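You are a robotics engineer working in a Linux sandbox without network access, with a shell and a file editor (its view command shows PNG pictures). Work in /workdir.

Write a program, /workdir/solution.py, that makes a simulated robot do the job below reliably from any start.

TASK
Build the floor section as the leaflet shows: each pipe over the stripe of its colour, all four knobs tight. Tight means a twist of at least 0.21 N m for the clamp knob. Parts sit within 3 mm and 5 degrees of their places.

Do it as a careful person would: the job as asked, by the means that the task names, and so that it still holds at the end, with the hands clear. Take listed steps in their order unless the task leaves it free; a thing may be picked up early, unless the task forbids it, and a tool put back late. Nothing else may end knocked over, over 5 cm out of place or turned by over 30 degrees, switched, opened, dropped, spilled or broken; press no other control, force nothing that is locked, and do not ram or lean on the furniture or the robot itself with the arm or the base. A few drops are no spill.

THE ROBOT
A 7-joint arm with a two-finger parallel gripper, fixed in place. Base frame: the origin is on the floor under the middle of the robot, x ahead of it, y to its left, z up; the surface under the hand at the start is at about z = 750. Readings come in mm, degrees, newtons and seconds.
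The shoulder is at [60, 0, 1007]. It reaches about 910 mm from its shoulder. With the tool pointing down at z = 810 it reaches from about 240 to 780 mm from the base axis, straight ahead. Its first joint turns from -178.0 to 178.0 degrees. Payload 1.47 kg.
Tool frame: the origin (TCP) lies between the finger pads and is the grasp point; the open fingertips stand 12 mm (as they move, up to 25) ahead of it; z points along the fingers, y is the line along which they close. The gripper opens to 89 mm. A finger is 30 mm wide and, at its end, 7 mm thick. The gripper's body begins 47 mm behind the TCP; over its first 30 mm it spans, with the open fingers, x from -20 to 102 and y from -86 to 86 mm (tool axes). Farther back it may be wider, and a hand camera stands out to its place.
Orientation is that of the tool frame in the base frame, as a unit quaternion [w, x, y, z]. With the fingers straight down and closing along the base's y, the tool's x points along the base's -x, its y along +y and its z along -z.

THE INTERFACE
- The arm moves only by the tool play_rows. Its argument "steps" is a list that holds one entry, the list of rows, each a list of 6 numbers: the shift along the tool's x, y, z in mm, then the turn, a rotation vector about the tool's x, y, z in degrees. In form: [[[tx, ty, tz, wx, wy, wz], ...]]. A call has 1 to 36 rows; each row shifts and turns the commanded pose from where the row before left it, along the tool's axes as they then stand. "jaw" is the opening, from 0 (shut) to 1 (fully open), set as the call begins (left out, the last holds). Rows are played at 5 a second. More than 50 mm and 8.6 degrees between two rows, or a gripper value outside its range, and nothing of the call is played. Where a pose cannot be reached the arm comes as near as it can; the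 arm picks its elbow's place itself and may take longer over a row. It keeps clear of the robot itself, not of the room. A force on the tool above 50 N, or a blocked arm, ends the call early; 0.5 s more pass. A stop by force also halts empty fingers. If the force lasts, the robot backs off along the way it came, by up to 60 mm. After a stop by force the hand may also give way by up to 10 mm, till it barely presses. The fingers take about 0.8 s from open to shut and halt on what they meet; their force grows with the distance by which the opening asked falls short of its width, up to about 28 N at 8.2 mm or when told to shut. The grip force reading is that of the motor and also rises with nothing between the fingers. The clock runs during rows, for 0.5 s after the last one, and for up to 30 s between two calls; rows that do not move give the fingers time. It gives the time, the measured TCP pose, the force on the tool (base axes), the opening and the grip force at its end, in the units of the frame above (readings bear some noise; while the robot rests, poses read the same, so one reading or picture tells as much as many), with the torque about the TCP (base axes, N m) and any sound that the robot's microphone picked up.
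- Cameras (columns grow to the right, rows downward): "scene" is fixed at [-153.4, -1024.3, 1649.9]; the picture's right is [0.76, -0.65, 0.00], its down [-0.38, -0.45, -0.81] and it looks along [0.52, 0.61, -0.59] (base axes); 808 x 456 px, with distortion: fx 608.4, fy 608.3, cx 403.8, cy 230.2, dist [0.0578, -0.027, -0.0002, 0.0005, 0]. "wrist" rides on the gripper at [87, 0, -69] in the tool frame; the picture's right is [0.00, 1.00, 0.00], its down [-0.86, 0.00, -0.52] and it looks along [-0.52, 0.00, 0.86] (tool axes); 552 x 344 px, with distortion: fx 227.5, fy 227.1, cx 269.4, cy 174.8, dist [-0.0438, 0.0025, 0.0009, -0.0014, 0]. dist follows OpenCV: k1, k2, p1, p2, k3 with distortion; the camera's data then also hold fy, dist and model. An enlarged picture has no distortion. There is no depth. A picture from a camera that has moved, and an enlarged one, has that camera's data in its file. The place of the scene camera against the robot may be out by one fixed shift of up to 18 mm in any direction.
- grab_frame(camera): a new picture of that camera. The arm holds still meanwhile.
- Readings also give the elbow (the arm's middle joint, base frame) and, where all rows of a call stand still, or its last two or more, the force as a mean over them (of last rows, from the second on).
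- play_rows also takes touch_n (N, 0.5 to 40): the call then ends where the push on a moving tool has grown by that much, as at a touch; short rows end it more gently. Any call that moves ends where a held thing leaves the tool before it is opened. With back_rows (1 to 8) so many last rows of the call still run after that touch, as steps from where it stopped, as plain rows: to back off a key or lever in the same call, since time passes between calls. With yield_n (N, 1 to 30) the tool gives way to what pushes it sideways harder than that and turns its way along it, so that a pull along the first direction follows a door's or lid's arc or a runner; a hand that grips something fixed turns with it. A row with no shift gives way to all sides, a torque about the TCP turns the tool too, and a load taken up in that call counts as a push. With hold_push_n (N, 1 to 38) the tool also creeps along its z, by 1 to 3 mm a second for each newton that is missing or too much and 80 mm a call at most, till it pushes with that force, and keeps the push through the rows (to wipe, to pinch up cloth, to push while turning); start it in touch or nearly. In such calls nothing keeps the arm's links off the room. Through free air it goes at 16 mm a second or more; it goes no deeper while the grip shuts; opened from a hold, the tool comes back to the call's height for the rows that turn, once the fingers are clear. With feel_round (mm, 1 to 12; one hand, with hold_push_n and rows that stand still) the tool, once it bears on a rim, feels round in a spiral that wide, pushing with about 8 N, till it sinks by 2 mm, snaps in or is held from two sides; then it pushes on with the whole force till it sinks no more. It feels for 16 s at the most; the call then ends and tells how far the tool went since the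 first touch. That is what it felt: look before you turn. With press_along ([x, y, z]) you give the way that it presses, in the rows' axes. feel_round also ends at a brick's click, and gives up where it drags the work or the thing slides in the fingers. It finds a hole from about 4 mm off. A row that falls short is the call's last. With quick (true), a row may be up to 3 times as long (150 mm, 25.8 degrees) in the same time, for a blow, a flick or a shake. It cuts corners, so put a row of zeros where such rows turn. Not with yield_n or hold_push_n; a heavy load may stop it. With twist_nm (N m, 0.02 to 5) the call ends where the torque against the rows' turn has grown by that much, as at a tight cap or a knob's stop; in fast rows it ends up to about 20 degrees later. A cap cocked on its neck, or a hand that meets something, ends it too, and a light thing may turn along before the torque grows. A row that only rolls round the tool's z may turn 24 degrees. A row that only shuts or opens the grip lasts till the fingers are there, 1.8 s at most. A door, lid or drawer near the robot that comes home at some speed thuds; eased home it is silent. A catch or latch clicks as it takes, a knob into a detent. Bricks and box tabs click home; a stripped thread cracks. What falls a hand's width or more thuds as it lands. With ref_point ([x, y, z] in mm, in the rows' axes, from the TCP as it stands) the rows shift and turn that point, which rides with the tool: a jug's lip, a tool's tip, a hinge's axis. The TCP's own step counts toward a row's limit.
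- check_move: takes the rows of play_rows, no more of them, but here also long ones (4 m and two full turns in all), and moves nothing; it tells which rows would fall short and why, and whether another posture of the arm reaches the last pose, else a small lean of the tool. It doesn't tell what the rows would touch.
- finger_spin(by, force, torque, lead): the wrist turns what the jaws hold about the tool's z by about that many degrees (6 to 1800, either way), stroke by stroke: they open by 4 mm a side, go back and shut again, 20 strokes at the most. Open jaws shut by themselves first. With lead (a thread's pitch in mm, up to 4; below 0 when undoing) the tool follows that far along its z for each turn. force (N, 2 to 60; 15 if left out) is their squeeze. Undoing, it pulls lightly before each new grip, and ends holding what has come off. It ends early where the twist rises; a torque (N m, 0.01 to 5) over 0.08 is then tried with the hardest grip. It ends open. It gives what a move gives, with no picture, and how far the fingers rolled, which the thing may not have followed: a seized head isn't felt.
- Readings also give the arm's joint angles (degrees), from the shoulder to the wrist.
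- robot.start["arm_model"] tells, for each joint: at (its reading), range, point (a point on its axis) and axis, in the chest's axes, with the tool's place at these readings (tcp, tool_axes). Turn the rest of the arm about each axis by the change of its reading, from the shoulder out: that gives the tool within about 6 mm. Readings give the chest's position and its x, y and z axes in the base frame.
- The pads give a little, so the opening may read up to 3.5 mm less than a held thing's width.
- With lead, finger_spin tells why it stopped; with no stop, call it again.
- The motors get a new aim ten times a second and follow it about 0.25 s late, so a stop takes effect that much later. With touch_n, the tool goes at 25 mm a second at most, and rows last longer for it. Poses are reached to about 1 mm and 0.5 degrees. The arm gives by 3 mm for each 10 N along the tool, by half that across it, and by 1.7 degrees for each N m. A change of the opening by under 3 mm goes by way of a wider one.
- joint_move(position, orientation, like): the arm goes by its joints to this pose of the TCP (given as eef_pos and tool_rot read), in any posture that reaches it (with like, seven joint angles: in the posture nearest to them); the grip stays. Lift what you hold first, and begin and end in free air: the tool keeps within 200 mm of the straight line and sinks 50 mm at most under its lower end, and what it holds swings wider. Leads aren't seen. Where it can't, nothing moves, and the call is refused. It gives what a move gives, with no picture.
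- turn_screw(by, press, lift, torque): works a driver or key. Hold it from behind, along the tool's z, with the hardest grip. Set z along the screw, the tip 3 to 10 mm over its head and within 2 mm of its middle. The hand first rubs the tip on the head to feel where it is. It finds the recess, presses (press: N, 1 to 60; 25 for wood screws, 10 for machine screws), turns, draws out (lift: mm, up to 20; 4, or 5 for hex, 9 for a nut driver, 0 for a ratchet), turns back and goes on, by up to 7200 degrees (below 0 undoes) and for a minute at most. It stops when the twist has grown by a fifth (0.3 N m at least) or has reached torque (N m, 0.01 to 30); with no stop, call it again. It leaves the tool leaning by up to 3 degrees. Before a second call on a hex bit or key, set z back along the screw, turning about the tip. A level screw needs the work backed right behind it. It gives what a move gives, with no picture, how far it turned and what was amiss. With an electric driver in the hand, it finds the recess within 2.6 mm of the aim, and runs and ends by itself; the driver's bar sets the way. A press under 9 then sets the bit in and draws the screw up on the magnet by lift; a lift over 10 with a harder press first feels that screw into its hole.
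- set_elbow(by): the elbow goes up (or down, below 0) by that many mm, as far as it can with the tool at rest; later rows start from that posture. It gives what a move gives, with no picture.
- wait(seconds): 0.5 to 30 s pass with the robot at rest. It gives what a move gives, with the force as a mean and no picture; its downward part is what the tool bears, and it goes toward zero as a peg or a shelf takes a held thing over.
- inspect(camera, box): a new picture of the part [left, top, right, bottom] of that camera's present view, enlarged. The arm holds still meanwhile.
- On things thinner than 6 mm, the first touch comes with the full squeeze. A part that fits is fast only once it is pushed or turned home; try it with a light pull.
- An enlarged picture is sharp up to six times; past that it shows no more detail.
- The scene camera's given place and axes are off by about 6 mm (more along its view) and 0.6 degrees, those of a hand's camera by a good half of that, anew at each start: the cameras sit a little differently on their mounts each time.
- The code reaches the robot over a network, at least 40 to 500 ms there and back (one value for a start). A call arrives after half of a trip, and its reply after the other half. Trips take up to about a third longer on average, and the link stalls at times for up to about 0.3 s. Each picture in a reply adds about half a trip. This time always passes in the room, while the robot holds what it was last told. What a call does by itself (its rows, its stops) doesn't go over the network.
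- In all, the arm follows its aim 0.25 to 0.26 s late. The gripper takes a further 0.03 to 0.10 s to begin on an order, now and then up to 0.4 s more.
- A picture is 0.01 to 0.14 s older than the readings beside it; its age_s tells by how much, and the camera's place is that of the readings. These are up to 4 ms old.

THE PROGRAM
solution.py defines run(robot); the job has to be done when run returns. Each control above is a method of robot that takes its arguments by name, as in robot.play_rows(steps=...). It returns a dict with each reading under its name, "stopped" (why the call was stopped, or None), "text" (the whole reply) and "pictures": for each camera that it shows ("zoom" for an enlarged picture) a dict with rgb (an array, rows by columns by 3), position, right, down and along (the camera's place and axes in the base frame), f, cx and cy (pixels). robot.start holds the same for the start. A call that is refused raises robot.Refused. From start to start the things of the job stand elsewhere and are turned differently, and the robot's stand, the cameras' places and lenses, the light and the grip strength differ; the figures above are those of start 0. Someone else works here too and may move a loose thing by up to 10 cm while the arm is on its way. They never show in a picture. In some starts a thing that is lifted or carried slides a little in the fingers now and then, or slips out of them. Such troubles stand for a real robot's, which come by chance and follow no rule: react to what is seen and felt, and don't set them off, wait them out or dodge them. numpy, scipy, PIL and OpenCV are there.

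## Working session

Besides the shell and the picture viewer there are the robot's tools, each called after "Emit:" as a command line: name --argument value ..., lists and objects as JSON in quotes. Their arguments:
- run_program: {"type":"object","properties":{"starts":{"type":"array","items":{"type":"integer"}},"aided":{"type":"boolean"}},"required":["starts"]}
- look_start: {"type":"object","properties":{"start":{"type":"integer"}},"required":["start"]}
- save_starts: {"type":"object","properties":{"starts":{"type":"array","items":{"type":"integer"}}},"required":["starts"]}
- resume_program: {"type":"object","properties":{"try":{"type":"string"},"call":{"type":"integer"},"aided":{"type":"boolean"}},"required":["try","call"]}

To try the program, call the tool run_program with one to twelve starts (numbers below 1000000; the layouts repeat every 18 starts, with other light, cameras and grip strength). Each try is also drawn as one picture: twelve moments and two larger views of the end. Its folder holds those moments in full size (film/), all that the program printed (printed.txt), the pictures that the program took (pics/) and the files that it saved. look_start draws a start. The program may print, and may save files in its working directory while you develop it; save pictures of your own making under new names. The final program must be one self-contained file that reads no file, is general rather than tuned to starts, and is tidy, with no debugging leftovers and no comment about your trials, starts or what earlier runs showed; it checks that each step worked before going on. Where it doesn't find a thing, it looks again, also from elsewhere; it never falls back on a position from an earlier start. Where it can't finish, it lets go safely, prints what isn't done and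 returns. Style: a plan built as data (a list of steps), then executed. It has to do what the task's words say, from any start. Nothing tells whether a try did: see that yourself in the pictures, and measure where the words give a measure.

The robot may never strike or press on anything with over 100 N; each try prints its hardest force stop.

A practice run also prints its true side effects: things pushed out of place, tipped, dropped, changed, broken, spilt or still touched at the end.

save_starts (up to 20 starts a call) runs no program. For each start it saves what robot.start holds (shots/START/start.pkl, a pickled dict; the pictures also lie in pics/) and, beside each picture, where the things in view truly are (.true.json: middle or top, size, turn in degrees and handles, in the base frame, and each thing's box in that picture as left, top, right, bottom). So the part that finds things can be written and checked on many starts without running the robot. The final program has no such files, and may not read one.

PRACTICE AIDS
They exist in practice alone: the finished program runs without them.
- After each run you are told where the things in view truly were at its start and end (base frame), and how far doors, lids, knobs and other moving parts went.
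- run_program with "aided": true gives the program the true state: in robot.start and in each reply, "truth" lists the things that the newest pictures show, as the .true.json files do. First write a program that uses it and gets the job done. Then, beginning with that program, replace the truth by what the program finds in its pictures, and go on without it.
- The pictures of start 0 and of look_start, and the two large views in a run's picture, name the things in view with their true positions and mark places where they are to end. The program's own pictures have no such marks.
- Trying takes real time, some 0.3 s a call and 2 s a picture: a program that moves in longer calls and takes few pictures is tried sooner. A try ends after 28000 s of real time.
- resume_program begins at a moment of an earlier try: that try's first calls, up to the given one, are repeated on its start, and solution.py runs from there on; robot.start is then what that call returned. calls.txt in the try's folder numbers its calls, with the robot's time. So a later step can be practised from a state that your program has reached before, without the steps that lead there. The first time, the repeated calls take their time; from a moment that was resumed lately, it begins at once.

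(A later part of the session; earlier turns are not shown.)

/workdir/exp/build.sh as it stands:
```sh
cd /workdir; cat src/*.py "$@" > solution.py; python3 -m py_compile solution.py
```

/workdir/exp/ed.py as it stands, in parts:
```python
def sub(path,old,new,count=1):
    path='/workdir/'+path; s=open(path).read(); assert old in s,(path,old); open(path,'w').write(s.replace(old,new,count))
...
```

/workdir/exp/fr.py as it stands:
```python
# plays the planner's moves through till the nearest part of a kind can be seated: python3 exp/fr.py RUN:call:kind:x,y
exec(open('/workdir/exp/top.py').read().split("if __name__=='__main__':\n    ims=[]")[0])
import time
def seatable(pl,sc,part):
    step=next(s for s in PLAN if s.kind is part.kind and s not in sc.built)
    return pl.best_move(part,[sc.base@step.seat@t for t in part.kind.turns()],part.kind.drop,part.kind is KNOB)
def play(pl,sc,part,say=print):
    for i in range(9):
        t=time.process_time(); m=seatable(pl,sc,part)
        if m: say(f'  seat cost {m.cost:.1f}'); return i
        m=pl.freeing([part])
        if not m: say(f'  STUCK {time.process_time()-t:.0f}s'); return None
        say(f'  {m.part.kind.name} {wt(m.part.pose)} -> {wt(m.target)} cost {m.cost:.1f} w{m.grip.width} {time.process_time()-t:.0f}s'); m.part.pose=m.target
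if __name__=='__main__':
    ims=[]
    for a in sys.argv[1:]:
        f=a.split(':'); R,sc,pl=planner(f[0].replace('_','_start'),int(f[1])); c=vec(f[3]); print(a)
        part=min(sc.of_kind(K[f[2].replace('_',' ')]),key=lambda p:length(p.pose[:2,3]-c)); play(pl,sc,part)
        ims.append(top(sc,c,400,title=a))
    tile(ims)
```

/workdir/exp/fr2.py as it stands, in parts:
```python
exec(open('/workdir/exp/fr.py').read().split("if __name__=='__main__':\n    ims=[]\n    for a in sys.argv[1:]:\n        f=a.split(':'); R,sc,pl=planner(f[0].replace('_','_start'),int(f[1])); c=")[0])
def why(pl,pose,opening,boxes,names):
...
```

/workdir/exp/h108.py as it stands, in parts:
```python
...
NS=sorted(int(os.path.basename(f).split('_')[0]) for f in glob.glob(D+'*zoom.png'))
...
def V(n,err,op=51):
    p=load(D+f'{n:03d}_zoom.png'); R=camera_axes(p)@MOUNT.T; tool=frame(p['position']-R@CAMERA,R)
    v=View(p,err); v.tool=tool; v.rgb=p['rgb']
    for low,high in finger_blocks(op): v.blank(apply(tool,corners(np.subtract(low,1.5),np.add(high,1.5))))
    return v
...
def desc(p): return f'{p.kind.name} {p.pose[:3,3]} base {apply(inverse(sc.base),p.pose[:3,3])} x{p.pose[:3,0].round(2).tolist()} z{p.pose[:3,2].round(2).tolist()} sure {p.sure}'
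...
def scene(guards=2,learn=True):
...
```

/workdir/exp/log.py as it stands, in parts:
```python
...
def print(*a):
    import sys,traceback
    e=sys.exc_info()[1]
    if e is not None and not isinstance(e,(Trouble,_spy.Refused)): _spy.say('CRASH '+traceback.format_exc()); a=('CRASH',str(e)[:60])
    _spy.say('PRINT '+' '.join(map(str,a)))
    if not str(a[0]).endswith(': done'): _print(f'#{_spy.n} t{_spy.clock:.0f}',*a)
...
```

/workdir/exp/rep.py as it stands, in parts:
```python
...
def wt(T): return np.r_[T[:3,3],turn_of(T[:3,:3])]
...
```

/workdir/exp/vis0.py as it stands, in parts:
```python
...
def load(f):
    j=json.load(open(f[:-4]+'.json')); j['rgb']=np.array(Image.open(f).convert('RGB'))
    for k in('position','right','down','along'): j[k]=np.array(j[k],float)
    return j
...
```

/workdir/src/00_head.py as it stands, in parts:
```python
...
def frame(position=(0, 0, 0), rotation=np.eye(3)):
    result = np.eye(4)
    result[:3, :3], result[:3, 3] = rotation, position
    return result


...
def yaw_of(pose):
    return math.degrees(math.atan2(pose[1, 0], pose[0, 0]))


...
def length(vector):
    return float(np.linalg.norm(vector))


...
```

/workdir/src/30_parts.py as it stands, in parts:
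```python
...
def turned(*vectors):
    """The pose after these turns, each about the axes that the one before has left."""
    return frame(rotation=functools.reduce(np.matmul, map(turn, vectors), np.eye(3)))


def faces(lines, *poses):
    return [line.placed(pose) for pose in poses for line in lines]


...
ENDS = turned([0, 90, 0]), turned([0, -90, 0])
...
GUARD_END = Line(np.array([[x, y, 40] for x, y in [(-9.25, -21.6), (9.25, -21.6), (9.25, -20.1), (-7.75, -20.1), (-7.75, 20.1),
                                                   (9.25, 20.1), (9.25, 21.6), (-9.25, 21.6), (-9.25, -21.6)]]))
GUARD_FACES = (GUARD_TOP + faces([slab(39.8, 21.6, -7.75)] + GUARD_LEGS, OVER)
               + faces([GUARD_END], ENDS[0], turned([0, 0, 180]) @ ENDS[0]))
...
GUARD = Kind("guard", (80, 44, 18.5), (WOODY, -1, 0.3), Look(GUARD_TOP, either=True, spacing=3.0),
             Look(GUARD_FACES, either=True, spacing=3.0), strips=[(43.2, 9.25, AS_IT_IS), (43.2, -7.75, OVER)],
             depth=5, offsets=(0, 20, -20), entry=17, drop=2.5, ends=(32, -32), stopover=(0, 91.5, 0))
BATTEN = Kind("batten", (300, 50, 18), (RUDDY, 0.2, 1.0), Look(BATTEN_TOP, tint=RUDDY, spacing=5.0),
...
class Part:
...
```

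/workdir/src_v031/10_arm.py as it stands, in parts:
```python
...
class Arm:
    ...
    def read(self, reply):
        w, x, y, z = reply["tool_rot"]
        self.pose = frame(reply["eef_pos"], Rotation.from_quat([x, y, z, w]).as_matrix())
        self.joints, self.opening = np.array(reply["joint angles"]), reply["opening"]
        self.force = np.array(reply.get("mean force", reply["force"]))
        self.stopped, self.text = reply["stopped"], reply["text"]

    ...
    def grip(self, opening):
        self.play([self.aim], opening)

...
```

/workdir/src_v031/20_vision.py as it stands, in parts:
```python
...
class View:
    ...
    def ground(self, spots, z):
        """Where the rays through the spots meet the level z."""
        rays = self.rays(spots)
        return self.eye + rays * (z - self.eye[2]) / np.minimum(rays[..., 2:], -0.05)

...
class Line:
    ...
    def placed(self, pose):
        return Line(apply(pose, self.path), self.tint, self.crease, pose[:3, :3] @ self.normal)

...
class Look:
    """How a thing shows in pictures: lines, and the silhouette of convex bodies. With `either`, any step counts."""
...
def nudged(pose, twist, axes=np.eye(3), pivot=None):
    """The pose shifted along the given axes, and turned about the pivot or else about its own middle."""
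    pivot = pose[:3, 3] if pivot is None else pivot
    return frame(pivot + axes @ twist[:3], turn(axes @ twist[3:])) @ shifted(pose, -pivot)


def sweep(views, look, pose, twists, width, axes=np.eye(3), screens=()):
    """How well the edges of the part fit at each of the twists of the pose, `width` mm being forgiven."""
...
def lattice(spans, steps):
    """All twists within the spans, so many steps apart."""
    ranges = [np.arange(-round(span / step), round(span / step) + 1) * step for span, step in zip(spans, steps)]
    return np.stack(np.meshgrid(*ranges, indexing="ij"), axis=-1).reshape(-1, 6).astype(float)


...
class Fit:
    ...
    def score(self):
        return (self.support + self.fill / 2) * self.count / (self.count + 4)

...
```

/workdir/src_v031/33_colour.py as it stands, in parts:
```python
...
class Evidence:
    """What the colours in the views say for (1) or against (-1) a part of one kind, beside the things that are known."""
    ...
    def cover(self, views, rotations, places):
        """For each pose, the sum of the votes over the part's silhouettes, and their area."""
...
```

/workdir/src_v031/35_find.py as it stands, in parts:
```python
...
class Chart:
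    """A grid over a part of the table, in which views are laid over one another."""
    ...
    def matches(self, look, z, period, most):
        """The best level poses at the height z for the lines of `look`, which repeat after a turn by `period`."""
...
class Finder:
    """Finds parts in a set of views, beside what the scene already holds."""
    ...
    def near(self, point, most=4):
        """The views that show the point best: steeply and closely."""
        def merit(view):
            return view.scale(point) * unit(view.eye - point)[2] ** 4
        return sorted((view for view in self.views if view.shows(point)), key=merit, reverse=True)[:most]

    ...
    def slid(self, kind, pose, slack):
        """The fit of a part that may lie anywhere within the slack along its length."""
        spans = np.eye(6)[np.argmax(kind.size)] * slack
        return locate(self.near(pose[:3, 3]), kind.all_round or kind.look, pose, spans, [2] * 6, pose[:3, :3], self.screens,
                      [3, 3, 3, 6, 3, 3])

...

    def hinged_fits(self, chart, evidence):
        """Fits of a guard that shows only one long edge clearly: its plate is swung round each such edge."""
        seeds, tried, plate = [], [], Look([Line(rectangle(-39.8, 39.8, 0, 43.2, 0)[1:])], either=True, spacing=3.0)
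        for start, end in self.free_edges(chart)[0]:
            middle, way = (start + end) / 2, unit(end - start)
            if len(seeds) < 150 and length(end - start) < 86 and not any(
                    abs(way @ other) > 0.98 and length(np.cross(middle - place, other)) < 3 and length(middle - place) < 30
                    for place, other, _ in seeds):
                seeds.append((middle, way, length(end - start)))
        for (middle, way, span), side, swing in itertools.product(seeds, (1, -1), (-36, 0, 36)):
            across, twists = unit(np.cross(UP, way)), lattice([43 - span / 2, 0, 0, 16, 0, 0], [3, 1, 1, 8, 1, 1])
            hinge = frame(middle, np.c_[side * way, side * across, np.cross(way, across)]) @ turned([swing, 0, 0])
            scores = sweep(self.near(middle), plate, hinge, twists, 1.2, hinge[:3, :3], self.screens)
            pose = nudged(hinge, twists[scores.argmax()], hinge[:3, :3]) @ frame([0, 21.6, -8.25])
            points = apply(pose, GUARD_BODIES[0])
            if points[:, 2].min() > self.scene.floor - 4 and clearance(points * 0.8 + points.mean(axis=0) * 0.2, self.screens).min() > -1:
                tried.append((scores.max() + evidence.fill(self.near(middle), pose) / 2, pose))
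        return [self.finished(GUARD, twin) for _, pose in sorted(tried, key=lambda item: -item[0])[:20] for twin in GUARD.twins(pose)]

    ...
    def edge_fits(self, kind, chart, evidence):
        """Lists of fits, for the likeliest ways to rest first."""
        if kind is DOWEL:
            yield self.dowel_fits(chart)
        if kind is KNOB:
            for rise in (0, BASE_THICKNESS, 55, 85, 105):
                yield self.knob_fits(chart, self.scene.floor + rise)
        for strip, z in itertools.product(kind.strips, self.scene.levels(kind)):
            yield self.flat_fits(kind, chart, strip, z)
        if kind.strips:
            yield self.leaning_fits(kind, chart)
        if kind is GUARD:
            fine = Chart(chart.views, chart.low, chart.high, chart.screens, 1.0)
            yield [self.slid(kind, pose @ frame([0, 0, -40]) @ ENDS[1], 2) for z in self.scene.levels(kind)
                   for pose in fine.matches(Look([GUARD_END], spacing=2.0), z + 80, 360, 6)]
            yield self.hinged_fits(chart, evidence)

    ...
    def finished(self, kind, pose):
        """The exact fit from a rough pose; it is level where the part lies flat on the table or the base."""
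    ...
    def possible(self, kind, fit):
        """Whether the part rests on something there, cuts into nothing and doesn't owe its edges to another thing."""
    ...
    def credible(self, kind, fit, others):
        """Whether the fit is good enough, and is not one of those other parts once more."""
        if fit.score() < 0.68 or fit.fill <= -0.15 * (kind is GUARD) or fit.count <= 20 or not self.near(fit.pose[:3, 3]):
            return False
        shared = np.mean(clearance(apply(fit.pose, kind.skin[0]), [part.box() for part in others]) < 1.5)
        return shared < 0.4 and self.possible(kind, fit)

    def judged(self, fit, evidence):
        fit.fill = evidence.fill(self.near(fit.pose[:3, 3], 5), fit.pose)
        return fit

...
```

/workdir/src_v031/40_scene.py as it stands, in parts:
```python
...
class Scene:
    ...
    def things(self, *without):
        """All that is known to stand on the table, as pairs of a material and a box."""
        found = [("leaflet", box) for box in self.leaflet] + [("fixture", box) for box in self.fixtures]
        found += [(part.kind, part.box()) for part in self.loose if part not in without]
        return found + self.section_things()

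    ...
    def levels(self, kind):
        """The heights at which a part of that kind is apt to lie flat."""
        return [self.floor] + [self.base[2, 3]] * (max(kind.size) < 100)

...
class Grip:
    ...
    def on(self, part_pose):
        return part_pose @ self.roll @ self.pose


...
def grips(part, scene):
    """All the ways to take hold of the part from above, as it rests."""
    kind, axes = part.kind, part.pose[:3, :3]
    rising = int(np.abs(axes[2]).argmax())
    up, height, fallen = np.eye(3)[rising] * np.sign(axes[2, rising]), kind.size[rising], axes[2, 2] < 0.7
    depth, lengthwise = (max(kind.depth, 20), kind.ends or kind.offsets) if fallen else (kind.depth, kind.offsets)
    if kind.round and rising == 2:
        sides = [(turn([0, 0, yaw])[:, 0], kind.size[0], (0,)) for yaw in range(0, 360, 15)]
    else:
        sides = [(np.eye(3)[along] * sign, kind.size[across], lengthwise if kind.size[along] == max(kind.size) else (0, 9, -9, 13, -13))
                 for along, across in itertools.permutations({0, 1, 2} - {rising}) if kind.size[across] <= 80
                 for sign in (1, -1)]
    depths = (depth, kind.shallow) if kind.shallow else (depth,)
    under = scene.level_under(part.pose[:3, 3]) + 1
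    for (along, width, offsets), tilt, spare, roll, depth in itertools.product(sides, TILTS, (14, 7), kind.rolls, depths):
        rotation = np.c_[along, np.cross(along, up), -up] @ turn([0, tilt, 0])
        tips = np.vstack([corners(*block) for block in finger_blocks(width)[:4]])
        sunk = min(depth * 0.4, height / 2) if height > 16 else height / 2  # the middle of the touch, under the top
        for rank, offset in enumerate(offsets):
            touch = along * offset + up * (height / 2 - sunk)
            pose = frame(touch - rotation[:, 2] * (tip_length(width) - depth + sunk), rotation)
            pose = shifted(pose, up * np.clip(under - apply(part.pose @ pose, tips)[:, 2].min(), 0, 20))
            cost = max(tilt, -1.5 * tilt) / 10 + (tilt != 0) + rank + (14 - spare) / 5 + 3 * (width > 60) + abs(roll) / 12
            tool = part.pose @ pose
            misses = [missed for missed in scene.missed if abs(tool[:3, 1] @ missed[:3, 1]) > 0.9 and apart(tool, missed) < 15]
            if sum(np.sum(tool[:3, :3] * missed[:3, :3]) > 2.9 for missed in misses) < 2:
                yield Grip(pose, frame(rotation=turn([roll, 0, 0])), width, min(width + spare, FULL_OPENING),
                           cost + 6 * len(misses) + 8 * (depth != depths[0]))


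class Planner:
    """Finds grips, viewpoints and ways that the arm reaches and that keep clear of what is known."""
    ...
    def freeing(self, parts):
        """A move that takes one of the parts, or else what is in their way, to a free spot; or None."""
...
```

View /workdir/pics/m.png

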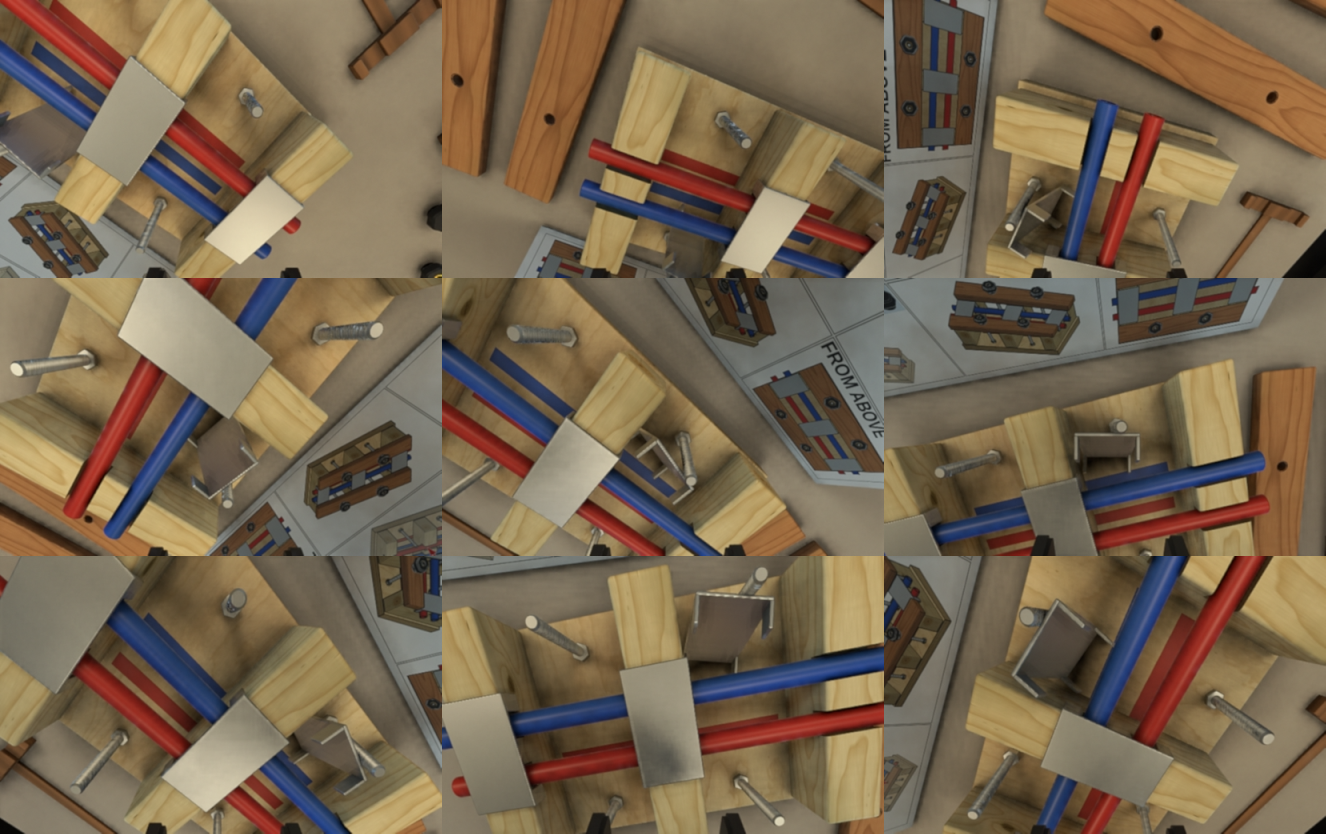

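```bash
cd /workdir && sed -n 75,278p src/20_vision.py; cat src/33_colour.py | sed -n 60,131p
```

```text
    def brightness(self):
        return np.nanpercentile(self.tinted(LIGHT)[::4, ::4], 70)

    def shows(self, point):
        return bool(np.isfinite(self.colour(point)).all())

    def blank(self, points):
        """Ignores what lies behind the convex body with these corners."""
        mask = np.zeros(self.image.shape[:2], np.uint8)
        cv2.fillConvexPoly(mask, cv2.convexHull(np.round(self.project(points)).astype(np.int32)), 1)
        self.image[mask > 0] = np.nan


@dataclass
class Line:
    """A path on a face of a part, which is the stronger in `tint` on the path's left.

    Where the side face beyond the path is in view, it is the stronger in `crease`.
    """
    path: np.ndarray
    tint: np.ndarray = field(default_factory=LIGHT.copy)
    crease: np.ndarray = field(default_factory=LIGHT.copy)
    normal: np.ndarray = field(default_factory=UP.copy)

    def placed(self, pose):
        return Line(apply(pose, self.path), self.tint, self.crease, pose[:3, :3] @ self.normal)

    def marks(self, spacing):
        for a, b in zip(self.path, self.path[1:]):
            count = max(1, round(length(b - a) / spacing))
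            for share in (np.arange(count) + 0.5) / count:
                yield a + (b - a) * share, unit(b - a), self.normal, self.tint, self.crease


class Look:
    """How a thing shows in pictures: lines, and the silhouette of convex bodies. With `either`, any step counts."""

    def __init__(self, lines=(), bodies=(), tint=LIGHT, either=False, spacing=4.0):
        self.lines, self.bodies, self.tint, self.either, self.spacing = list(lines), bodies, tint, either, spacing
        self.marks = np.reshape([mark for line in lines for mark in line.marks(spacing)], (-1, 5, 3)).transpose(1, 0, 2)
        self.outward = np.cross(self.marks[1], self.marks[2])

    def anywhere(self):
        """The same look, for a part in front of things of any colour."""
        look = copy.copy(self)
        look.either = True
        return look

    def edges(self, view, pose):
        """Edge points in the part's axes, their outward normals in the picture, and their tints."""
        points, ways, faces, tints, creases = self.marks
        toward = unit(apply(inverse(pose), view.eye) - points)
        facing = (toward * faces).sum(axis=1)
        tints = np.where(((toward * self.outward).sum(axis=1) > 0.12 * facing)[:, None], creases, tints)
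        along = unit(view.project(apply(pose, points + ways)) - view.project(apply(pose, points)))
        found = [(points[facing > 0.2], (along[:, ::-1] * [-1, 1])[facing > 0.2], tints[facing > 0.2])]
        outlines = [self.outline(view, pose, body) for body in self.bodies]
        for points, normals, spots in outlines:
            free = np.ones(len(points), bool)
            for _, other_normals, other_spots in outlines:
                if other_spots is not spots:
                    free &= (spots @ other_normals.T - (other_spots * other_normals).sum(axis=1)).max(axis=1) > 0.5
            found.append((points[free], normals[free], np.tile(self.tint, (free.sum(), 1))))
        return [np.concatenate(column) for column in zip(*found)]

    def outline(self, view, pose, body):
        """Points round the silhouette of a convex body, with their normals and their spots in the picture."""
        spots = view.project(apply(pose, body))
        order = cv2.convexHull(spots.astype(np.float32), returnPoints=False).ravel()
        sides = np.roll(spots[order], -1, axis=0) - spots[order]
        lengths = np.linalg.norm(sides, axis=1) / view.scale(pose[:3, 3])
        count = int(np.clip(lengths.sum() / self.spacing, 24, 160))
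        reach = np.r_[0, np.cumsum(np.minimum(lengths, 0.14 * lengths.sum()))]  # so that the ends of a long thing count too
        at = np.interp((np.arange(count) + 0.5) / count * reach[-1], reach, np.arange(len(reach)))
        side, share = at.astype(int), (at % 1)[:, None]
        points = body[order[side]] * (1 - share) + body[np.roll(order, -1)[side]] * share
        return points, unit(sides[side])[:, ::-1] * [1, -1], view.project(apply(pose, points))

    def visible(self, view, pose, screens):
        points, normals, tints = self.edges(view, pose)
        keep = ~hidden(view.eye, apply(pose, points), screens)
        return points[keep], normals[keep], tints[keep]

    def contrast(self, view, spots, normals, tints, width, profile=False):
        """The relative step in tint across each edge; along a profile, one brightness serves for all."""
        inner, outer = sample(view.image, spots - normals * width), sample(view.image, spots + normals * width)
        mean = (inner + outer) / 2
        step = (inner - outer) / (mean.mean(axis=0) if profile else mean) / GAMMA
        if self.either or not tints.any(axis=-1).all():
            size = np.sqrt((step ** 2).mean(axis=-1))
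            return size if self.either else np.where(tints.any(axis=-1), (step * tints).sum(axis=-1), size)
        return (step * tints).sum(axis=-1)


def nudged(pose, twist, axes=np.eye(3), pivot=None):
    """The pose shifted along the given axes, and turned about the pivot or else about its own middle."""
    pivot = pose[:3, 3] if pivot is None else pivot
    return frame(pivot + axes @ twist[:3], turn(axes @ twist[3:])) @ shifted(pose, -pivot)


def sweep(views, look, pose, twists, width, axes=np.eye(3), screens=()):
    """How well the edges of the part fit at each of the twists of the pose, `width` mm being forgiven."""
    rotations = turns(twists[:, 3:] @ axes.T) @ pose[:3, :3]
    places = pose[:3, 3] + twists[:, :3] @ axes.T
    total, count = np.zeros(len(twists)), np.zeros(len(twists))
    for view in views:
        points, normals, tints = look.visible(view, pose, screens)
        if len(points):
            spots = view.project(points @ rotations.transpose(0, 2, 1) + places[:, None])
            step = look.contrast(view, spots, normals, tints, max(1.2, width * view.scale(pose[:3, 3])))
            total += np.nansum(step / (np.abs(step) + 3 * FAINT), axis=1)
            count += np.isfinite(step).sum(axis=1)
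    return total / np.maximum(count, max(0.6 * count.max(), 1))


def lattice(spans, steps):
    """All twists within the spans, so many steps apart."""
    ranges = [np.arange(-round(span / step), round(span / step) + 1) * step for span, step in zip(spans, steps)]
    return np.stack(np.meshgrid(*ranges, indexing="ij"), axis=-1).reshape(-1, 6).astype(float)


def trace(view, look, pose, reach, screens=()):
    """Finds the part's edges within `reach` mm of where they are expected.

    Gives the points, their normals, the spots found and whether each edge was there at all.
    """
    points, normals, tints = look.visible(view, pose, screens)
    if not len(points):
        return points, normals, normals, np.zeros(0, bool)
    scale = view.scale(pose[:3, 3])
    reach, width = max(reach * scale, 2.0), max(1.0, 0.35 * scale)
    offsets = np.linspace(-reach, reach, 2 * min(math.ceil(2 * reach), 30) + 1)
    spots = view.project(apply(pose, points))
    step = look.contrast(view, spots + normals * offsets[:, None, None], normals, tints, width, True).T
    seen = np.isfinite(step).all(axis=1)
    step = np.nan_to_num(step)
    best = (step * (1 - 0.4 * (offsets / reach) ** 2)).argmax(axis=1)
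    height = step[np.arange(len(step)), best]
    weight = np.maximum(step - 0.7 * height[:, None], 0) * (np.abs(offsets - offsets[best, None]) <= width + 0.6)
    offset = weight @ offsets / np.maximum(weight.sum(axis=1), 1e-9)
    sharp = (height > FAINT) & (np.minimum(step[:, 0], step[:, -1]) < 0.7 * height)
    sharp &= (best > 0) & (best < len(offsets) - 1)
    return points[seen], normals[seen], (spots + normals * offset[:, None])[seen], sharp[seen]


def misfit(view, pose, traced):
    points, normals, spots, sharp = traced
    return ((view.project(apply(pose, points)) - spots) * normals).sum(axis=1)[sharp]


@dataclass
class Fit:
    pose: np.ndarray
    support: float  # the share of the edges in view that were found in their places
    count: int      # how many edge points were in view
    fill: float = 0.0  # how far the colours within those edges bear it out, from -1 to 1

    def merit(self):
        return (self.support - 0.5) * self.count

    def score(self):
        return (self.support + self.fill / 2) * self.count / (self.count + 4)

    def rank(self):
        """The score, with a bonus for lying flat."""
        return self.score() + 0.1 * (np.abs(self.pose[2, :3]).max() > 0.99999)


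def settle(views, look, pose, freedom, reach=2.0, axes=np.eye(3), screens=(), pivot=None):
    """Fits the pose to the edges. `freedom` tells how far it is free along and about each axis."""
    if not views:
        return Fit(pose, 0.0, 0)
    freedom = np.asarray(freedom, float)
    free = np.flatnonzero(freedom)
    basis, first, amounts = np.diag(freedom)[:, free], pose, np.zeros(len(free))
    scales = [view.scale(pose[:3, 3]) for view in views]
    slack = [max(0.35, 0.6 / scale) * scale for scale in scales]

    def errors(trial, traces):
        moved = nudged(first, basis @ trial, axes, pivot)
        return np.concatenate([misfit(view, moved, traced) / give for view, traced, give in zip(views, traces, slack)])

    for near in (reach, (reach + 1) / 2, 1.0):
        traces = [trace(view, look, pose, near, screens) for view in views]
        for _ in range(4):
            now = errors(amounts, traces)
            slope = np.stack([(errors(amounts + 0.01 * e, traces) - now) / 0.01 for e in np.eye(len(free))], axis=1)
            weighted = slope.T / (1 + (now / near) ** 2) ** 2
            amounts -= np.linalg.solve(weighted @ slope + 4 * np.eye(len(free)), weighted @ now + 4 * amounts)
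        pose = nudged(first, basis @ amounts, axes, pivot)
    count = sum(len(traced[0]) for traced in traces)
    return Fit(pose, float((np.abs(errors(amounts, traces)) < 1.8).sum() / max(count, 1)), count)


def locate(views, look, pose, spans, steps, axes=np.eye(3), screens=(), freedom=None):
    """Searches round the pose, then fits the best place."""
    twists = lattice(spans, steps)
    width = max(step for span, step in zip(spans[:3], steps) if span) * 0.7
    scores = [sweep(views, look, pose, some, width, axes, screens) for some in np.array_split(twists, len(twists) // 4000 + 1)]
    best = twists[np.concatenate(scores).argmax()]
    return settle(views, look, nudged(pose, best, axes), spans if freedom is None else freedom,
                  max(1.5, 1.5 * width), axes, screens)

            depth[near] = np.minimum(depth[near], inner)
            bare[near] &= np.isinf(inner) | (material not in ("base", JOIST, BATTEN))
            telling[near] &= np.isinf(outer) | (material != "leaflet")
        table = bare * np.maximum(share("table", bins), ~scene.on_table(ground) * share("beyond", bins))
        odds = np.log((share(self.kind, bins) + 1e-5) / (np.maximum(known, table) + 1e-4))
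        votes = np.sign(odds) * np.clip((np.abs(odds) - 0.7) / 2, 0, 1) * telling
        if self.kind is GUARD:  # it may mirror the table
            votes[(votes < 0) & (table >= known)] *= 0.15
        return np.dstack([cv2.GaussianBlur(votes, (0, 0), 0.8), depth]).astype(np.float32)

    def votes(self, view, points):
        """The votes on the points, and which of them the view shows."""
        found = sample(self.maps[view], view.project(points) / 2)
        seen = np.linalg.norm(points - view.eye, axis=-1) < found[..., 1] + 2
        return np.where(seen, found[..., 0], 0), seen

    def cover(self, views, rotations, places):
        """For each pose, the sum of the votes over the part's silhouettes, and their area."""
        points, total, area = (self.points @ rotations.transpose(0, 2, 1) + places[:, None]).astype(np.float32), 0, 0
        for view in views:
            weights = np.abs((unit(view.eye - places)[:, None] @ rotations)[:, 0] @ self.faces.T)
            votes, seen = self.votes(view, points)
            total, area = total + (weights * votes).sum(axis=1), area + (weights * seen).sum(axis=1)
        return total, area

    def fill(self, views, pose):
        """The mean vote on the part at that pose; it counts for less where little of it is seen."""
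        if not self.maps:
            return 0.2
        if self.kind is GUARD and abs(pose[2, 0]) > 0.98:  # on end, it mirrors what stands round it
            return 0.01
        total, area = self.cover(views, pose[None, :3, :3], pose[None, :3, 3])
        return float(np.sum(total) / (np.sum(area) + 0.1 * np.linalg.norm(self.faces, axis=1).sum()))

    def patches(self, chart, most):
        """Clouds of points in space on which the views agree, the clearest first."""
        _, width, size = sorted(self.kind.size)
        step = 4 if size < 100 else 6
        lines = [np.arange(a, b, step) for a, b in zip([*chart.low, self.scene.floor + 3], [*chart.high, self.scene.floor + 135])]
        grid, total, count = np.stack(np.meshgrid(*lines), axis=-1).astype(np.float32), 0, 0
        for view in self.maps:
            votes, seen = self.votes(view, grid)
            total, count = total + votes, count + seen
        volume = np.maximum(total / (count + 1.5), 0) ** 2
        smooth, random = gaussian_filter(volume, width / 3 / step), np.random.default_rng(0)
        for _ in range(most):
            peak = np.unravel_index(smooth.argmax(), smooth.shape)
            if smooth[peak] < 0.01:
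                return
            distance = np.linalg.norm((grid - grid[peak]) * [1, 1, 0.6], axis=-1)
            weights = volume[distance < 0.4 * size + 5] ** 2
            yield random.choice(grid[distance < 0.4 * size + 5], 3000, p=weights / weights.sum()).astype(float)
            smooth[distance < 0.6 * size + 10] = 0

    def climb(self, views, cloud):
        """The poses that cover the most votes: many are tried through the cloud, and the best are improved step by step."""
        random, count, size = np.random.default_rng(0), len(cloud), np.array(self.kind.size)
        rests = np.array([rest[:3, :3] for rest in RESTS[:6 if size.max() < 200 else 4]])
        leans = random.normal(0, 22, (count, 3)) * [1, 1, 0] * (random.random((count, 1)) < 0.5)
        rotations = turns(leans) @ turns(random.uniform(0, 360, (count, 1)) * UP) @ random.choice(rests, count)
        places = cloud - (rotations @ random.choice(0.7 * self.points, count)[..., None])[..., 0]
        rotations, places = rotations[:, None], places[:, None]
        degrees = np.degrees(3 / np.sqrt(size @ size - size ** 2))  # that move its outside by about 1 mm
        for stride, kept in zip(np.geomspace(6 + size.max() / 30, 0.6, 25), np.geomspace(60, 8, 25).astype(int)):
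            places[..., 2] -= np.minimum((rotations[..., 2, :] @ self.points.T).min(axis=-1) + places[..., 2] - self.scene.floor, 0)
            scores = self.cover(views, rotations.reshape(-1, 3, 3), places.reshape(-1, 3))[0].reshape(places.shape[:2])
            lines = np.argsort(-scores.max(axis=1))[:kept]
            rotations, places = (values[lines, scores.argmax(axis=1)[lines]][:, None] for values in (rotations, places))
            steps = random.normal(0, stride, (kept, 720 // kept, 6)) * (random.random((kept, 720 // kept, 6)) < 0.45)
            steps[:, 0] = 0
            rotations, places = rotations @ turns(steps[..., 3:] * degrees), places + (rotations @ steps[..., :3, None])[..., 0]
        return list(map(frame, places[:, 0], rotations[:, 0]))
```

```bash
cd /workdir && cat > exp/t1.py <<'E'
exec(open('/workdir/exp/h108.py').read().split("if __name__=='__main__':\n    sc=scene()")[0])
sc=scene()
for first in (366,377,470,523,548):
    ns=[n for n in NS if n>=first][:5]; views=[V(n,err) for n in ns]; c=np.mean([v.ground(v.centre,790)[:2] for v in views],axis=0)
    f=Finder(views,sc); ch=Chart(views,c-170,c+170,sc.leaflet,1.0); ev=Evidence(views,sc,GUARD); print(ns)
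    for pose in ch.matches(Look([GUARD_END], spacing=2.0), 776+80, 360, 6)[:3]:
        fit=f.slid(GUARD,pose@frame([0,0,-40])@ENDS[1],2)
        print('  ',pose[:3,3],round(yaw_of(pose)),'slid',fit.pose[:3,3],round(fit.support,2),fit.count)
    # best possible
    top=min(ch.matches(Look([GUARD_END], spacing=2.0), 776+80, 360, 30),key=lambda p:length(p[:2,3]-[622,-96]))
    up=top@frame([0,0,-40])@ENDS[1]; best=[]
    for a,b in itertools.product(range(-15,16,5),repeat=2):
        p=top@turned([a,b,0])@frame([0,0,-40])@ENDS[1]; fit=f.judged(f.finished(GUARD,p),ev); best.append(fit)
    fit=max(best,key=lambda x:x.support); print('   best',top[:3,3],desc(Part(GUARD,fit.pose)),round(fit.support,2),fit.count,round(fit.fill,2),round(fit.score(),2),f.possible(GUARD,fit),f.credible(GUARD,fit,sc.placed(GUARD)),sorted(round(x.support,2) for x in best)[::-6])
    pickle.dump(fit.pose,open(f'/workdir/data/g{first}.pkl','wb'))
E
time OMP_NUM_THREADS=1 python3 exp/t1.py
```

```text
[366, 368, 370, 372, 374]
   [627.6 -90.7 856. ] 172 slid [627.  -90.1 812.9] 0.73 292
   [502.6  -3.7 856. ] -116 slid [502.9  -3.7 812.9] 0.2 217
   [617.6 -75.7 856. ] -102 slid [615.9 -75.6 813.7] 0.42 358
   best [627.6 -90.7 856. ] guard [616.9 -89.  816.2] base [45.3 46.  40.2] x[0.28, -0.05, 0.96] z[0.95, -0.15, -0.28] sure True 0.77 393 -0.42 0.55 True False [0.77, 0.74, 0.72, 0.62, 0.61, 0.57, 0.56, 0.53, 0.46]
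[377, 379, 381, 383, 385]
   [627.8 -91.  856. ] 172 slid [626.2 -91.3 812.7] 0.68 288
   [525.8  -7.  856. ] -102 slid [524.9  -6.4 815.8] 0.4 124
   [531.8   9.  856. ] 76 slid [531.2   8.8 816.3] 0.4 107
   best [627.8 -91.  856. ] guard [617.1 -89.8 815.9] base [46.1 46.1 39.9] x[0.27, -0.03, 0.96] z[0.95, -0.16, -0.28] sure True 0.76 429 -0.42 0.54 True False [0.76, 0.66, 0.6, 0.57, 0.55, 0.5, 0.47, 0.45, 0.38]
[470, 472, 474, 476, 478]
   [627.4 -91.  856. ] 168 slid [627.1 -91.5 812.5] 0.66 262
   [701.4 -79.  856. ] 165 slid [702.  -78.8 815. ] 0.28 308
   [718.4 -81.  856. ] -13 slid [718.2 -80.7 815.4] 0.28 244
   best [627.4 -91.  856. ] guard [617.  -88.8 816.4] base [45.1 46.2 40.4] x[0.28, -0.06, 0.96] z[0.95, -0.15, -0.28] sure True 0.74 473 -0.32 0.58 True False [0.74, 0.66, 0.64, 0.61, 0.57, 0.53, 0.51, 0.49, 0.42]
[523, 526, 528, 530, 532]
   [627.7 -91.5 856. ] 168 slid [626.1 -91.2 815.1] 0.51 437
   [531.7   8.5 856. ] 76 slid [530.6   8.8 814.3] 0.51 98
   [497.7 -16.5 856. ] -2 slid [498.7 -16.1 813.8] 0.38 101
   best [627.7 -91.5 856. ] guard [616.8 -89.5 816.2] base [45.8 45.9 40.2] x[0.28, -0.04, 0.96] z[0.95, -0.16, -0.28] sure True 0.75 433 -0.35 0.57 True False [0.75, 0.64, 0.59, 0.54, 0.51, 0.49, 0.44, 0.41, 0.38]
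[548, 550, 552, 554, 556]
   [ 510.8 -207.9  856. ] 93 slid [ 511.  -208.3  813.9] 0.47 53
   [ 522.8 -223.9  856. ] -85 slid [ 522.5 -224.4  813.7] 0.3 53
   [626.8 -90.9 856. ] 172 slid [625.9 -91.3 814.3] 0.49 377
   best [626.8 -90.9 856. ] guard [616.9 -89.6 816.9] base [45.9 46.  40.9] x[0.28, -0.04, 0.96] z[0.95, -0.15, -0.28] sure True 0.68 583 -0.36 0.49 True False [0.68, 0.57, 0.55, 0.53, 0.49, 0.47, 0.45, 0.42, 0.34]
real	0m25.789s
user	0m25.700s
sys	0m0.127s
```

```bash
cd /workdir && python3 - <<'E'
exec(open('/workdir/exp/ed.py').read())
sub('src/35_find.py','''            fine = Chart(chart.views, chart.low, chart.high, chart.screens, 1.0)
            yield [self.slid(kind, pose @ frame([0, 0, -40]) @ ENDS[1], 2) for z in self.scene.levels(kind)
                   for pose in fine.matches(Look([GUARD_END], spacing=2.0), z + 80, 360, 6)]
''','''            yield self.end_fits(chart)
''')
sub('src/35_find.py','''    def hinged_fits(self''','''    def end_fits(self, chart):
        """Fits of a guard that stands on one end: upright, and at the lean about its upper end that matches best."""
        fine, hanging = Chart(chart.views, chart.low, chart.high, chart.screens, 1.0), frame([0, 0, -40]) @ ENDS[1]
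        look, leans = Look(faces(GUARD_FACES, hanging), either=True, spacing=3.0), lattice([0, 0, 4, 28, 28, 0], [1, 1, 2, 4, 4, 1])
        fits = []
        for z in self.scene.levels(GUARD):
            for top in fine.matches(Look([GUARD_END], spacing=2.0), z + 80, 360, 6):
                scores = sweep(self.near(top[:3, 3]), look, top, leans, 1.4, top[:3, :3], self.screens)
                fits += [self.slid(GUARD, pose @ hanging, 2) for pose in (top, nudged(top, leans[scores.argmax()], top[:3, :3]))]
        return fits

    def hinged_fits(self''')
sub('src/33_colour.py','abs(pose[2, 0]) > 0.98:','abs(pose[2, 0]) > 0.87:')
E
cat > exp/t2.py <<'E'
exec(open('/workdir/exp/h108.py').read().split("if __name__=='__main__':\n    sc=scene()")[0])
src=open('/workdir/exp/fr2.py').read(); exec(src[src.index('def why'):src.index('for a in sys.argv')])
for guards in (0,2):
    sc=scene(guards,False); pl=Planner(chain,sc)
    p=Part(GUARD,pickle.load(open('/workdir/data/g377.pkl','rb'))); sc.loose.append(p)
    th=sc.things(p); names=[str(getattr(m,'name',m)) for m,_ in th]
    print('cover',pl.cover(p),collections.Counter(why(pl,g.on(p.pose),g.opening,[b for _,b in th],names) for g in grips(p,sc)).most_common())
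    t=time.time(); m=pl.freeing([p]); print('free',m and (wt(m.grip.on(p.pose)),m.grip.width,wt(m.target),m.cost),time.time()-t)
E
(OMP_NUM_THREADS=1 python3 exp/t2.py > /tmp/t2.txt 2>&1 &) ; time OMP_NUM_THREADS=1 python3 exp/h108.py 366 377 470 523 548; cat /tmp/t2.txt
```

```text
[366, 368, 370, 372, 374] [ 577.6 -144.7] 11s ['guard [625.  -89.8 813.3] base [46.8 54.  37.3] x[0.07, -0.02, 1.0] z[0.98, -0.16, -0.07] sure False']
[377, 379, 381, 383, 385] [619.8 -89. ] 12s ['guard [616.9 -89.5 816.2] base [45.8 45.9 40.2] x[0.28, -0.04, 0.96] z[0.95, -0.16, -0.28] sure False']
[470, 472, 474, 476, 478] [567.4 -82. ] 12s []
[523, 526, 528, 530, 532] [622.7 -90.5] 10s ['guard [616.8 -89.5 816.1] base [45.8 45.9 40.1] x[0.28, -0.04, 0.96] z[0.95, -0.16, -0.28] sure False']
[548, 550, 552, 554, 556] [566.8 -71.9] 11s []
Traceback (most recent call last):
  File "/workdir/exp/t2.py", line 7, in <module>
    print('cover',pl.cover(p),collections.Counter(why(pl,g.on(p.pose),g.opening,[b for _,b in th],names) for g in grips(p,sc)).most_common())
                              ~~~~~~~~~~~~~~~~~~~^^^^^^^^^^^^^^^^^^^^^^^^^^^^^^^^^^^^^^^^^^^^^^^^^^^^^^^^^^^^^^^^^^^^^^^^^^^^^
  File "/workdir/exp/t2.py", line 7, in <genexpr>
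    print('cover',pl.cover(p),collections.Counter(why(pl,g.on(p.pose),g.opening,[b for _,b in th],names) for g in grips(p,sc)).most_common())
                                                  ^^^
NameError: name 'why' is not defined
real	0m57.328s
user	0m56.961s
sys	0m0.364s
```

```bash
cd /workdir && cat > exp/t2.py <<'E'
exec(open('/workdir/exp/h108.py').read().split("if __name__=='__main__':\n    sc=scene()")[0])
src=open('/workdir/exp/fr2.py').read(); exec(src[src.index('def why'):src.rindex('for a in sys.argv')])
for guards,g in ((0,377),(2,377),(2,366)):
    sc=scene(guards,False); pl=Planner(chain,sc)
    p=Part(GUARD,pickle.load(open(f'/workdir/data/g{g}.pkl','rb'))[0]); sc.loose.append(p)
    th=sc.things(p); names=[str(getattr(m,'name',m)) for m,_ in th]
    print(desc(p),'cover',pl.cover(p),collections.Counter(why(pl,g.on(p.pose),g.opening,[b for _,b in th],names) for g in grips(p,sc)).most_common())
    t=time.time(); m=pl.freeing([p]); print('free',m and (wt(m.grip.on(p.pose)),m.grip.width,m.grip.opening,m.grip.pose[:3,3],wt(m.target),m.target[2,:3],m.cost),time.time()-t)
E
OMP_NUM_THREADS=1 python3 exp/t2.py
```

```text
guard [616.9 -89.5 816.2] base [45.8 45.9 40.2] x[0.28, -0.04, 0.96] z[0.95, -0.16, -0.28] sure True cover None [('tips stud', 169), ('tips joist', 136), ('body leaflet', 64), ('body stud', 22), ('OK', 8), ('reach', 1)]
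free (array([ 631.5,  -78.5,  859.3, -127.4, -108. ,   15.9]), 18.5, 32.5, array([ 45., -13.,   0.]), array([600. , 260. , 790.2,  70.4, -70.4,  68.6]), array([ 1.,  0., -0.]), np.float64(7.077819074759836)) 1.3159618377685547
guard [616.9 -89.5 816.2] base [45.8 45.9 40.2] x[0.28, -0.04, 0.96] z[0.95, -0.16, -0.28] sure True cover None [('tips stud', 169), ('tips joist', 136), ('body leaflet', 64), ('body stud', 22), ('tips guard', 7), ('OK', 1), ('reach', 1)]
free None 0.25367045402526855
guard [625.  -89.8 813.3] base [46.8 54.  37.3] x[0.07, -0.02, 1.0] z[0.98, -0.16, -0.07] sure True cover None [('tips joist', 172), ('tips stud', 160), ('body leaflet', 40), ('body stud', 28)]
free None 0.24468374252319336
```

```bash
cd /workdir && python3 - <<'E'
exec(open('/workdir/exp/ed.py').read())
sub('src/40_scene.py','if kind.shallow else (depth,)','if 0 < kind.shallow < depth else (depth,)')
sub('src/30_parts.py','depth=5, offsets=(0, 20, -20)','depth=5, shallow=10, offsets=(0, 20, -20)')
E
OMP_NUM_THREADS=1 python3 exp/t2.py
```

```text
guard [616.9 -89.5 816.2] base [45.8 45.9 40.2] x[0.28, -0.04, 0.96] z[0.95, -0.16, -0.28] sure True cover None [('tips stud', 337), ('tips joist', 151), ('body leaflet', 128), ('OK', 83), ('reach', 69), ('body stud', 30), ('raised', 2)]
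free (array([ 631.5,  -78.5,  859.3, -127.4, -108. ,   15.9]), 18.5, 32.5, array([ 45., -13.,   0.]), array([600. , 260. , 790.2,  70.4, -70.4,  68.6]), array([ 1.,  0., -0.]), np.float64(7.077819074759836)) 1.4915215969085693
guard [616.9 -89.5 816.2] base [45.8 45.9 40.2] x[0.28, -0.04, 0.96] z[0.95, -0.16, -0.28] sure True cover None [('tips stud', 337), ('tips joist', 151), ('body leaflet', 128), ('OK', 76), ('reach', 69), ('body stud', 30), ('tips guard', 7), ('raised', 2)]
free (array([ 631.8,  -91.6,  867.4, -176.6,   14.5,   25.5]), 44, 58, array([53.4,  0. ,  0. ]), array([600. , 260. , 790.2, -70.4, -70.4, -68.6]), array([ 1.,  0., -0.]), np.float64(8.645335885476433)) 0.9719562530517578
guard [625.  -89.8 813.3] base [46.8 54.  37.3] x[0.07, -0.02, 1.0] z[0.98, -0.16, -0.07] sure True cover None [('tips stud', 322), ('tips joist', 197), ('reach', 89), ('body leaflet', 78), ('OK', 65), ('body stud', 44), ('tips guard', 5)]
free (array([ 628.5,  -90.9,  866.6, -178.4,   14.5,    6. ]), 44, 58, array([53.4,  0. ,  0. ]), array([600. , 260. , 790.2, -70.4, -70.4, -68.6]), array([ 1.,  0., -0.]), np.float64(8.325972618036085)) 1.0418951511383057
```

```bash
cd /workdir && cat > exp/short.py <<'E'

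ATTEMPTS=5
_plan=leaflet_plan
def leaflet_plan():
    p=_plan(); return p[:[s.name for s in p].index('pipes and guards')+1]
E
sh exp/build.sh exp/log.py exp/short.py; cat exp/drop.py exp/d1.py
```

```text
# ---- practice harness: lets go of a part at a random row of its carry
import random as _random
_drop={'plan':{},'left':None,'rng':None}
_play=Arm.play
def _dplay(s,poses,opening=None,**o):
    b=_spy.b
    if b and b.rig.held and _drop['left'] is not None and not o and opening is None:
        if _drop['left']<len(poses):
            k=_drop['left']; _drop['left']=None; r=_drop['rng']
            if k>0 and not _play(s,poses[:k]): return False
            here=s.aim; low=apply(here,b.planner.load)[:,2].min()-b.scene.floor
            amount=min(1,low/80)*(3 if max(b.rig.held.kind.size)>100 else 12)
            _play(s,between(here,here@frame(rotation=turn([r.uniform(-12,12)*min(1,low/80),r.uniform(-amount,amount),0])),9))
            _play(s,[s.aim]*4,min(89,s.opening+r.choice([3.2,5,12])))
            _play(s,between(s.aim,shifted(here,UP*25),12)+[shifted(here,UP*25)]*2,0)
            s.lately=shifted(here,[r.gauss(0,35),r.gauss(0,35),0])
            _spy.say(f'DROPPED {b.rig.held.kind.name} from {(here@b.rig.held.pose)[:3,3]}')
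            s.stopped='harness: the held thing left the tool'
            return False
        _drop['left']-=len(poses)
    return _play(s,poses,opening,**o)
Arm.play=_dplay
_take=Builder.take
def _dtake(s,move):
    if _drop['rng'] is None: _drop['rng']=_random.Random(str(s.rig.robot.start['eef_pos'])+str(s.rig.focal)+_SEED)
    _drop['left']=None; r=_drop['rng']; step=_drop.get('step')
    if step and step.name not in _drop['plan'] and move.part.kind is step.kind:
        _drop['plan'][step.name]=1
        if r.random()<_CHANCE(step):
            try: n=len(s.planner.route(s.planner.raised(move.grip.on(move.part.pose)),s.planner.raised(move.target@move.grip.pose)))
            except Trouble: n=6
            _drop['left']=r.randint(4,7+n)
    _take(s,move)
Builder.take=_dtake
_fit=Builder.fit
def _dfit(s,step):
    _drop['step']=step
    try: return _fit(s,step)
    finally: _drop['left']=None
Builder.fit=_dfit
_exec=Builder.execute
def _dexec(s,plan):
    for _ in range(_SKIP+1):
        _exec(s,plan)
        if not s.undone(plan): break
        print('SKIPPED',s.undone(plan)[0].name); s.passed.add(s.undone(plan)[0])
Builder.execute=_dexec

_SEED='e'; _SKIP=0; ATTEMPTS=10
_CHANCE=lambda step: {DOWEL:0.2,JOIST:0.25,GUARD:0.3,BATTEN:0.25,KNOB:0.25}.get(step.kind,0.25)
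_pr=print
def print(*a):
    _pr(*a) if 'SKIPPED' in str(a[0]) or __import__('sys').exc_info()[0] not in (None,Trouble) or 'Not done' in str(a[0]) else _spy.say('PRINT '+' '.join(map(str,a)))
```

Emit:
run_program --starts '[108]'

```text
start 108: the program ran to its end; ended at 1059 s after 547 calls; force stops 0; side effects: none; picture: runs/033_start108/film.png
truly, at the start (base frame, mm): floor section base middle [568.0, -48.0, 808.0], turned -85.0 degrees; fluted dowel middle [420.0, 187.0, 770.0], turned 3.0 degrees; fluted dowel middle [442.0, 423.0, 770.0], turned -107.0 degrees; fluted dowel middle [760.0, 332.0, 770.0], turned -59.0 degrees; fluted dowel middle [492.0, 447.0, 770.0], turned 45.0 degrees; fluted dowel middle [474.0, 250.0, 770.0], turned 153.0 degrees; fluted dowel middle [555.0, 413.0, 770.0], turned -50.0 degrees; notched joist middle [542.0, 167.0, 781.0], turned -86.0 degrees; pipe guard middle [486.0, -413.0, 759.0], turned -95.0 degrees; notched joist middle [643.0, 257.0, 781.0], turned 78.0 degrees; pipe guard middle [647.0, -545.0, 759.0], turned 123.0 degrees; notched joist middle [615.0, 341.0, 781.0], turned -92.0 degrees; pipe guard middle [468.0, -507.0, 759.0], turned 6.0 degrees; red pipe middle [350.0, -45.0, 766.0], turned -90.0 degrees; blue pipe middle [396.0, -45.0, 766.0], turned -90.0 degrees; floor batten middle [516.0, -256.0, 759.0], turned -4.0 degrees
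truly, at the end (base frame, mm): floor section base middle [568.0, -48.0, 808.0], turned -85.0 degrees; notched joist middle [558.0, 77.0, 807.0], turned -85.0 degrees; pipe guard middle [557.0, 77.0, 832.0], turned -85.0 degrees; notched joist middle [568.0, -47.0, 807.0], turned 95.0 degrees; pipe guard middle [579.0, -173.0, 832.0], turned 95.0 degrees; notched joist middle [579.0, -173.0, 807.0], turned -85.0 degrees; pipe guard middle [568.0, -46.0, 832.0], turned 95.0 degrees; red pipe middle [550.0, -49.0, 830.0], turned -85.0 degrees; blue pipe middle [587.0, -46.0, 830.0], turned -85.0 degrees; floor batten middle [516.0, -257.0, 759.0], turned -4.0 degrees; floor batten middle [519.0, -344.0, 759.0], turned 1.0 degrees; clamp knob middle [421.0, 265.0, 760.0], turned -30.0 degrees; clamp knob middle [311.0, 154.0, 760.0], turned 91.0 degrees; clamp knob middle [597.0, 425.0, 760.0], turned -171.0 degrees; clamp knob middle [464.0, 343.0, 760.0], turned -94.0 degrees; leaflet middle [802.0, -34.0, 883.0], turned -89.0 degrees
#231 t425 fit joist 2: stopped in row 6: the held thing left the tool; the commanded pose is now the measured one
#352 t638 fit guard 1: the fingers closed to 0 mm, not to 44
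#383 t698 fit guard 2: stopped in row 2: the held thing left the tool; the commanded pose is now the measured one
#439 t809 fit guard 3: stopped in row 8: the held thing left the tool; the commanded pose is now the measured one
#547 t1058 The floor section is built.
calls 547 pics 148 clock 1058.5 cpu 128
```

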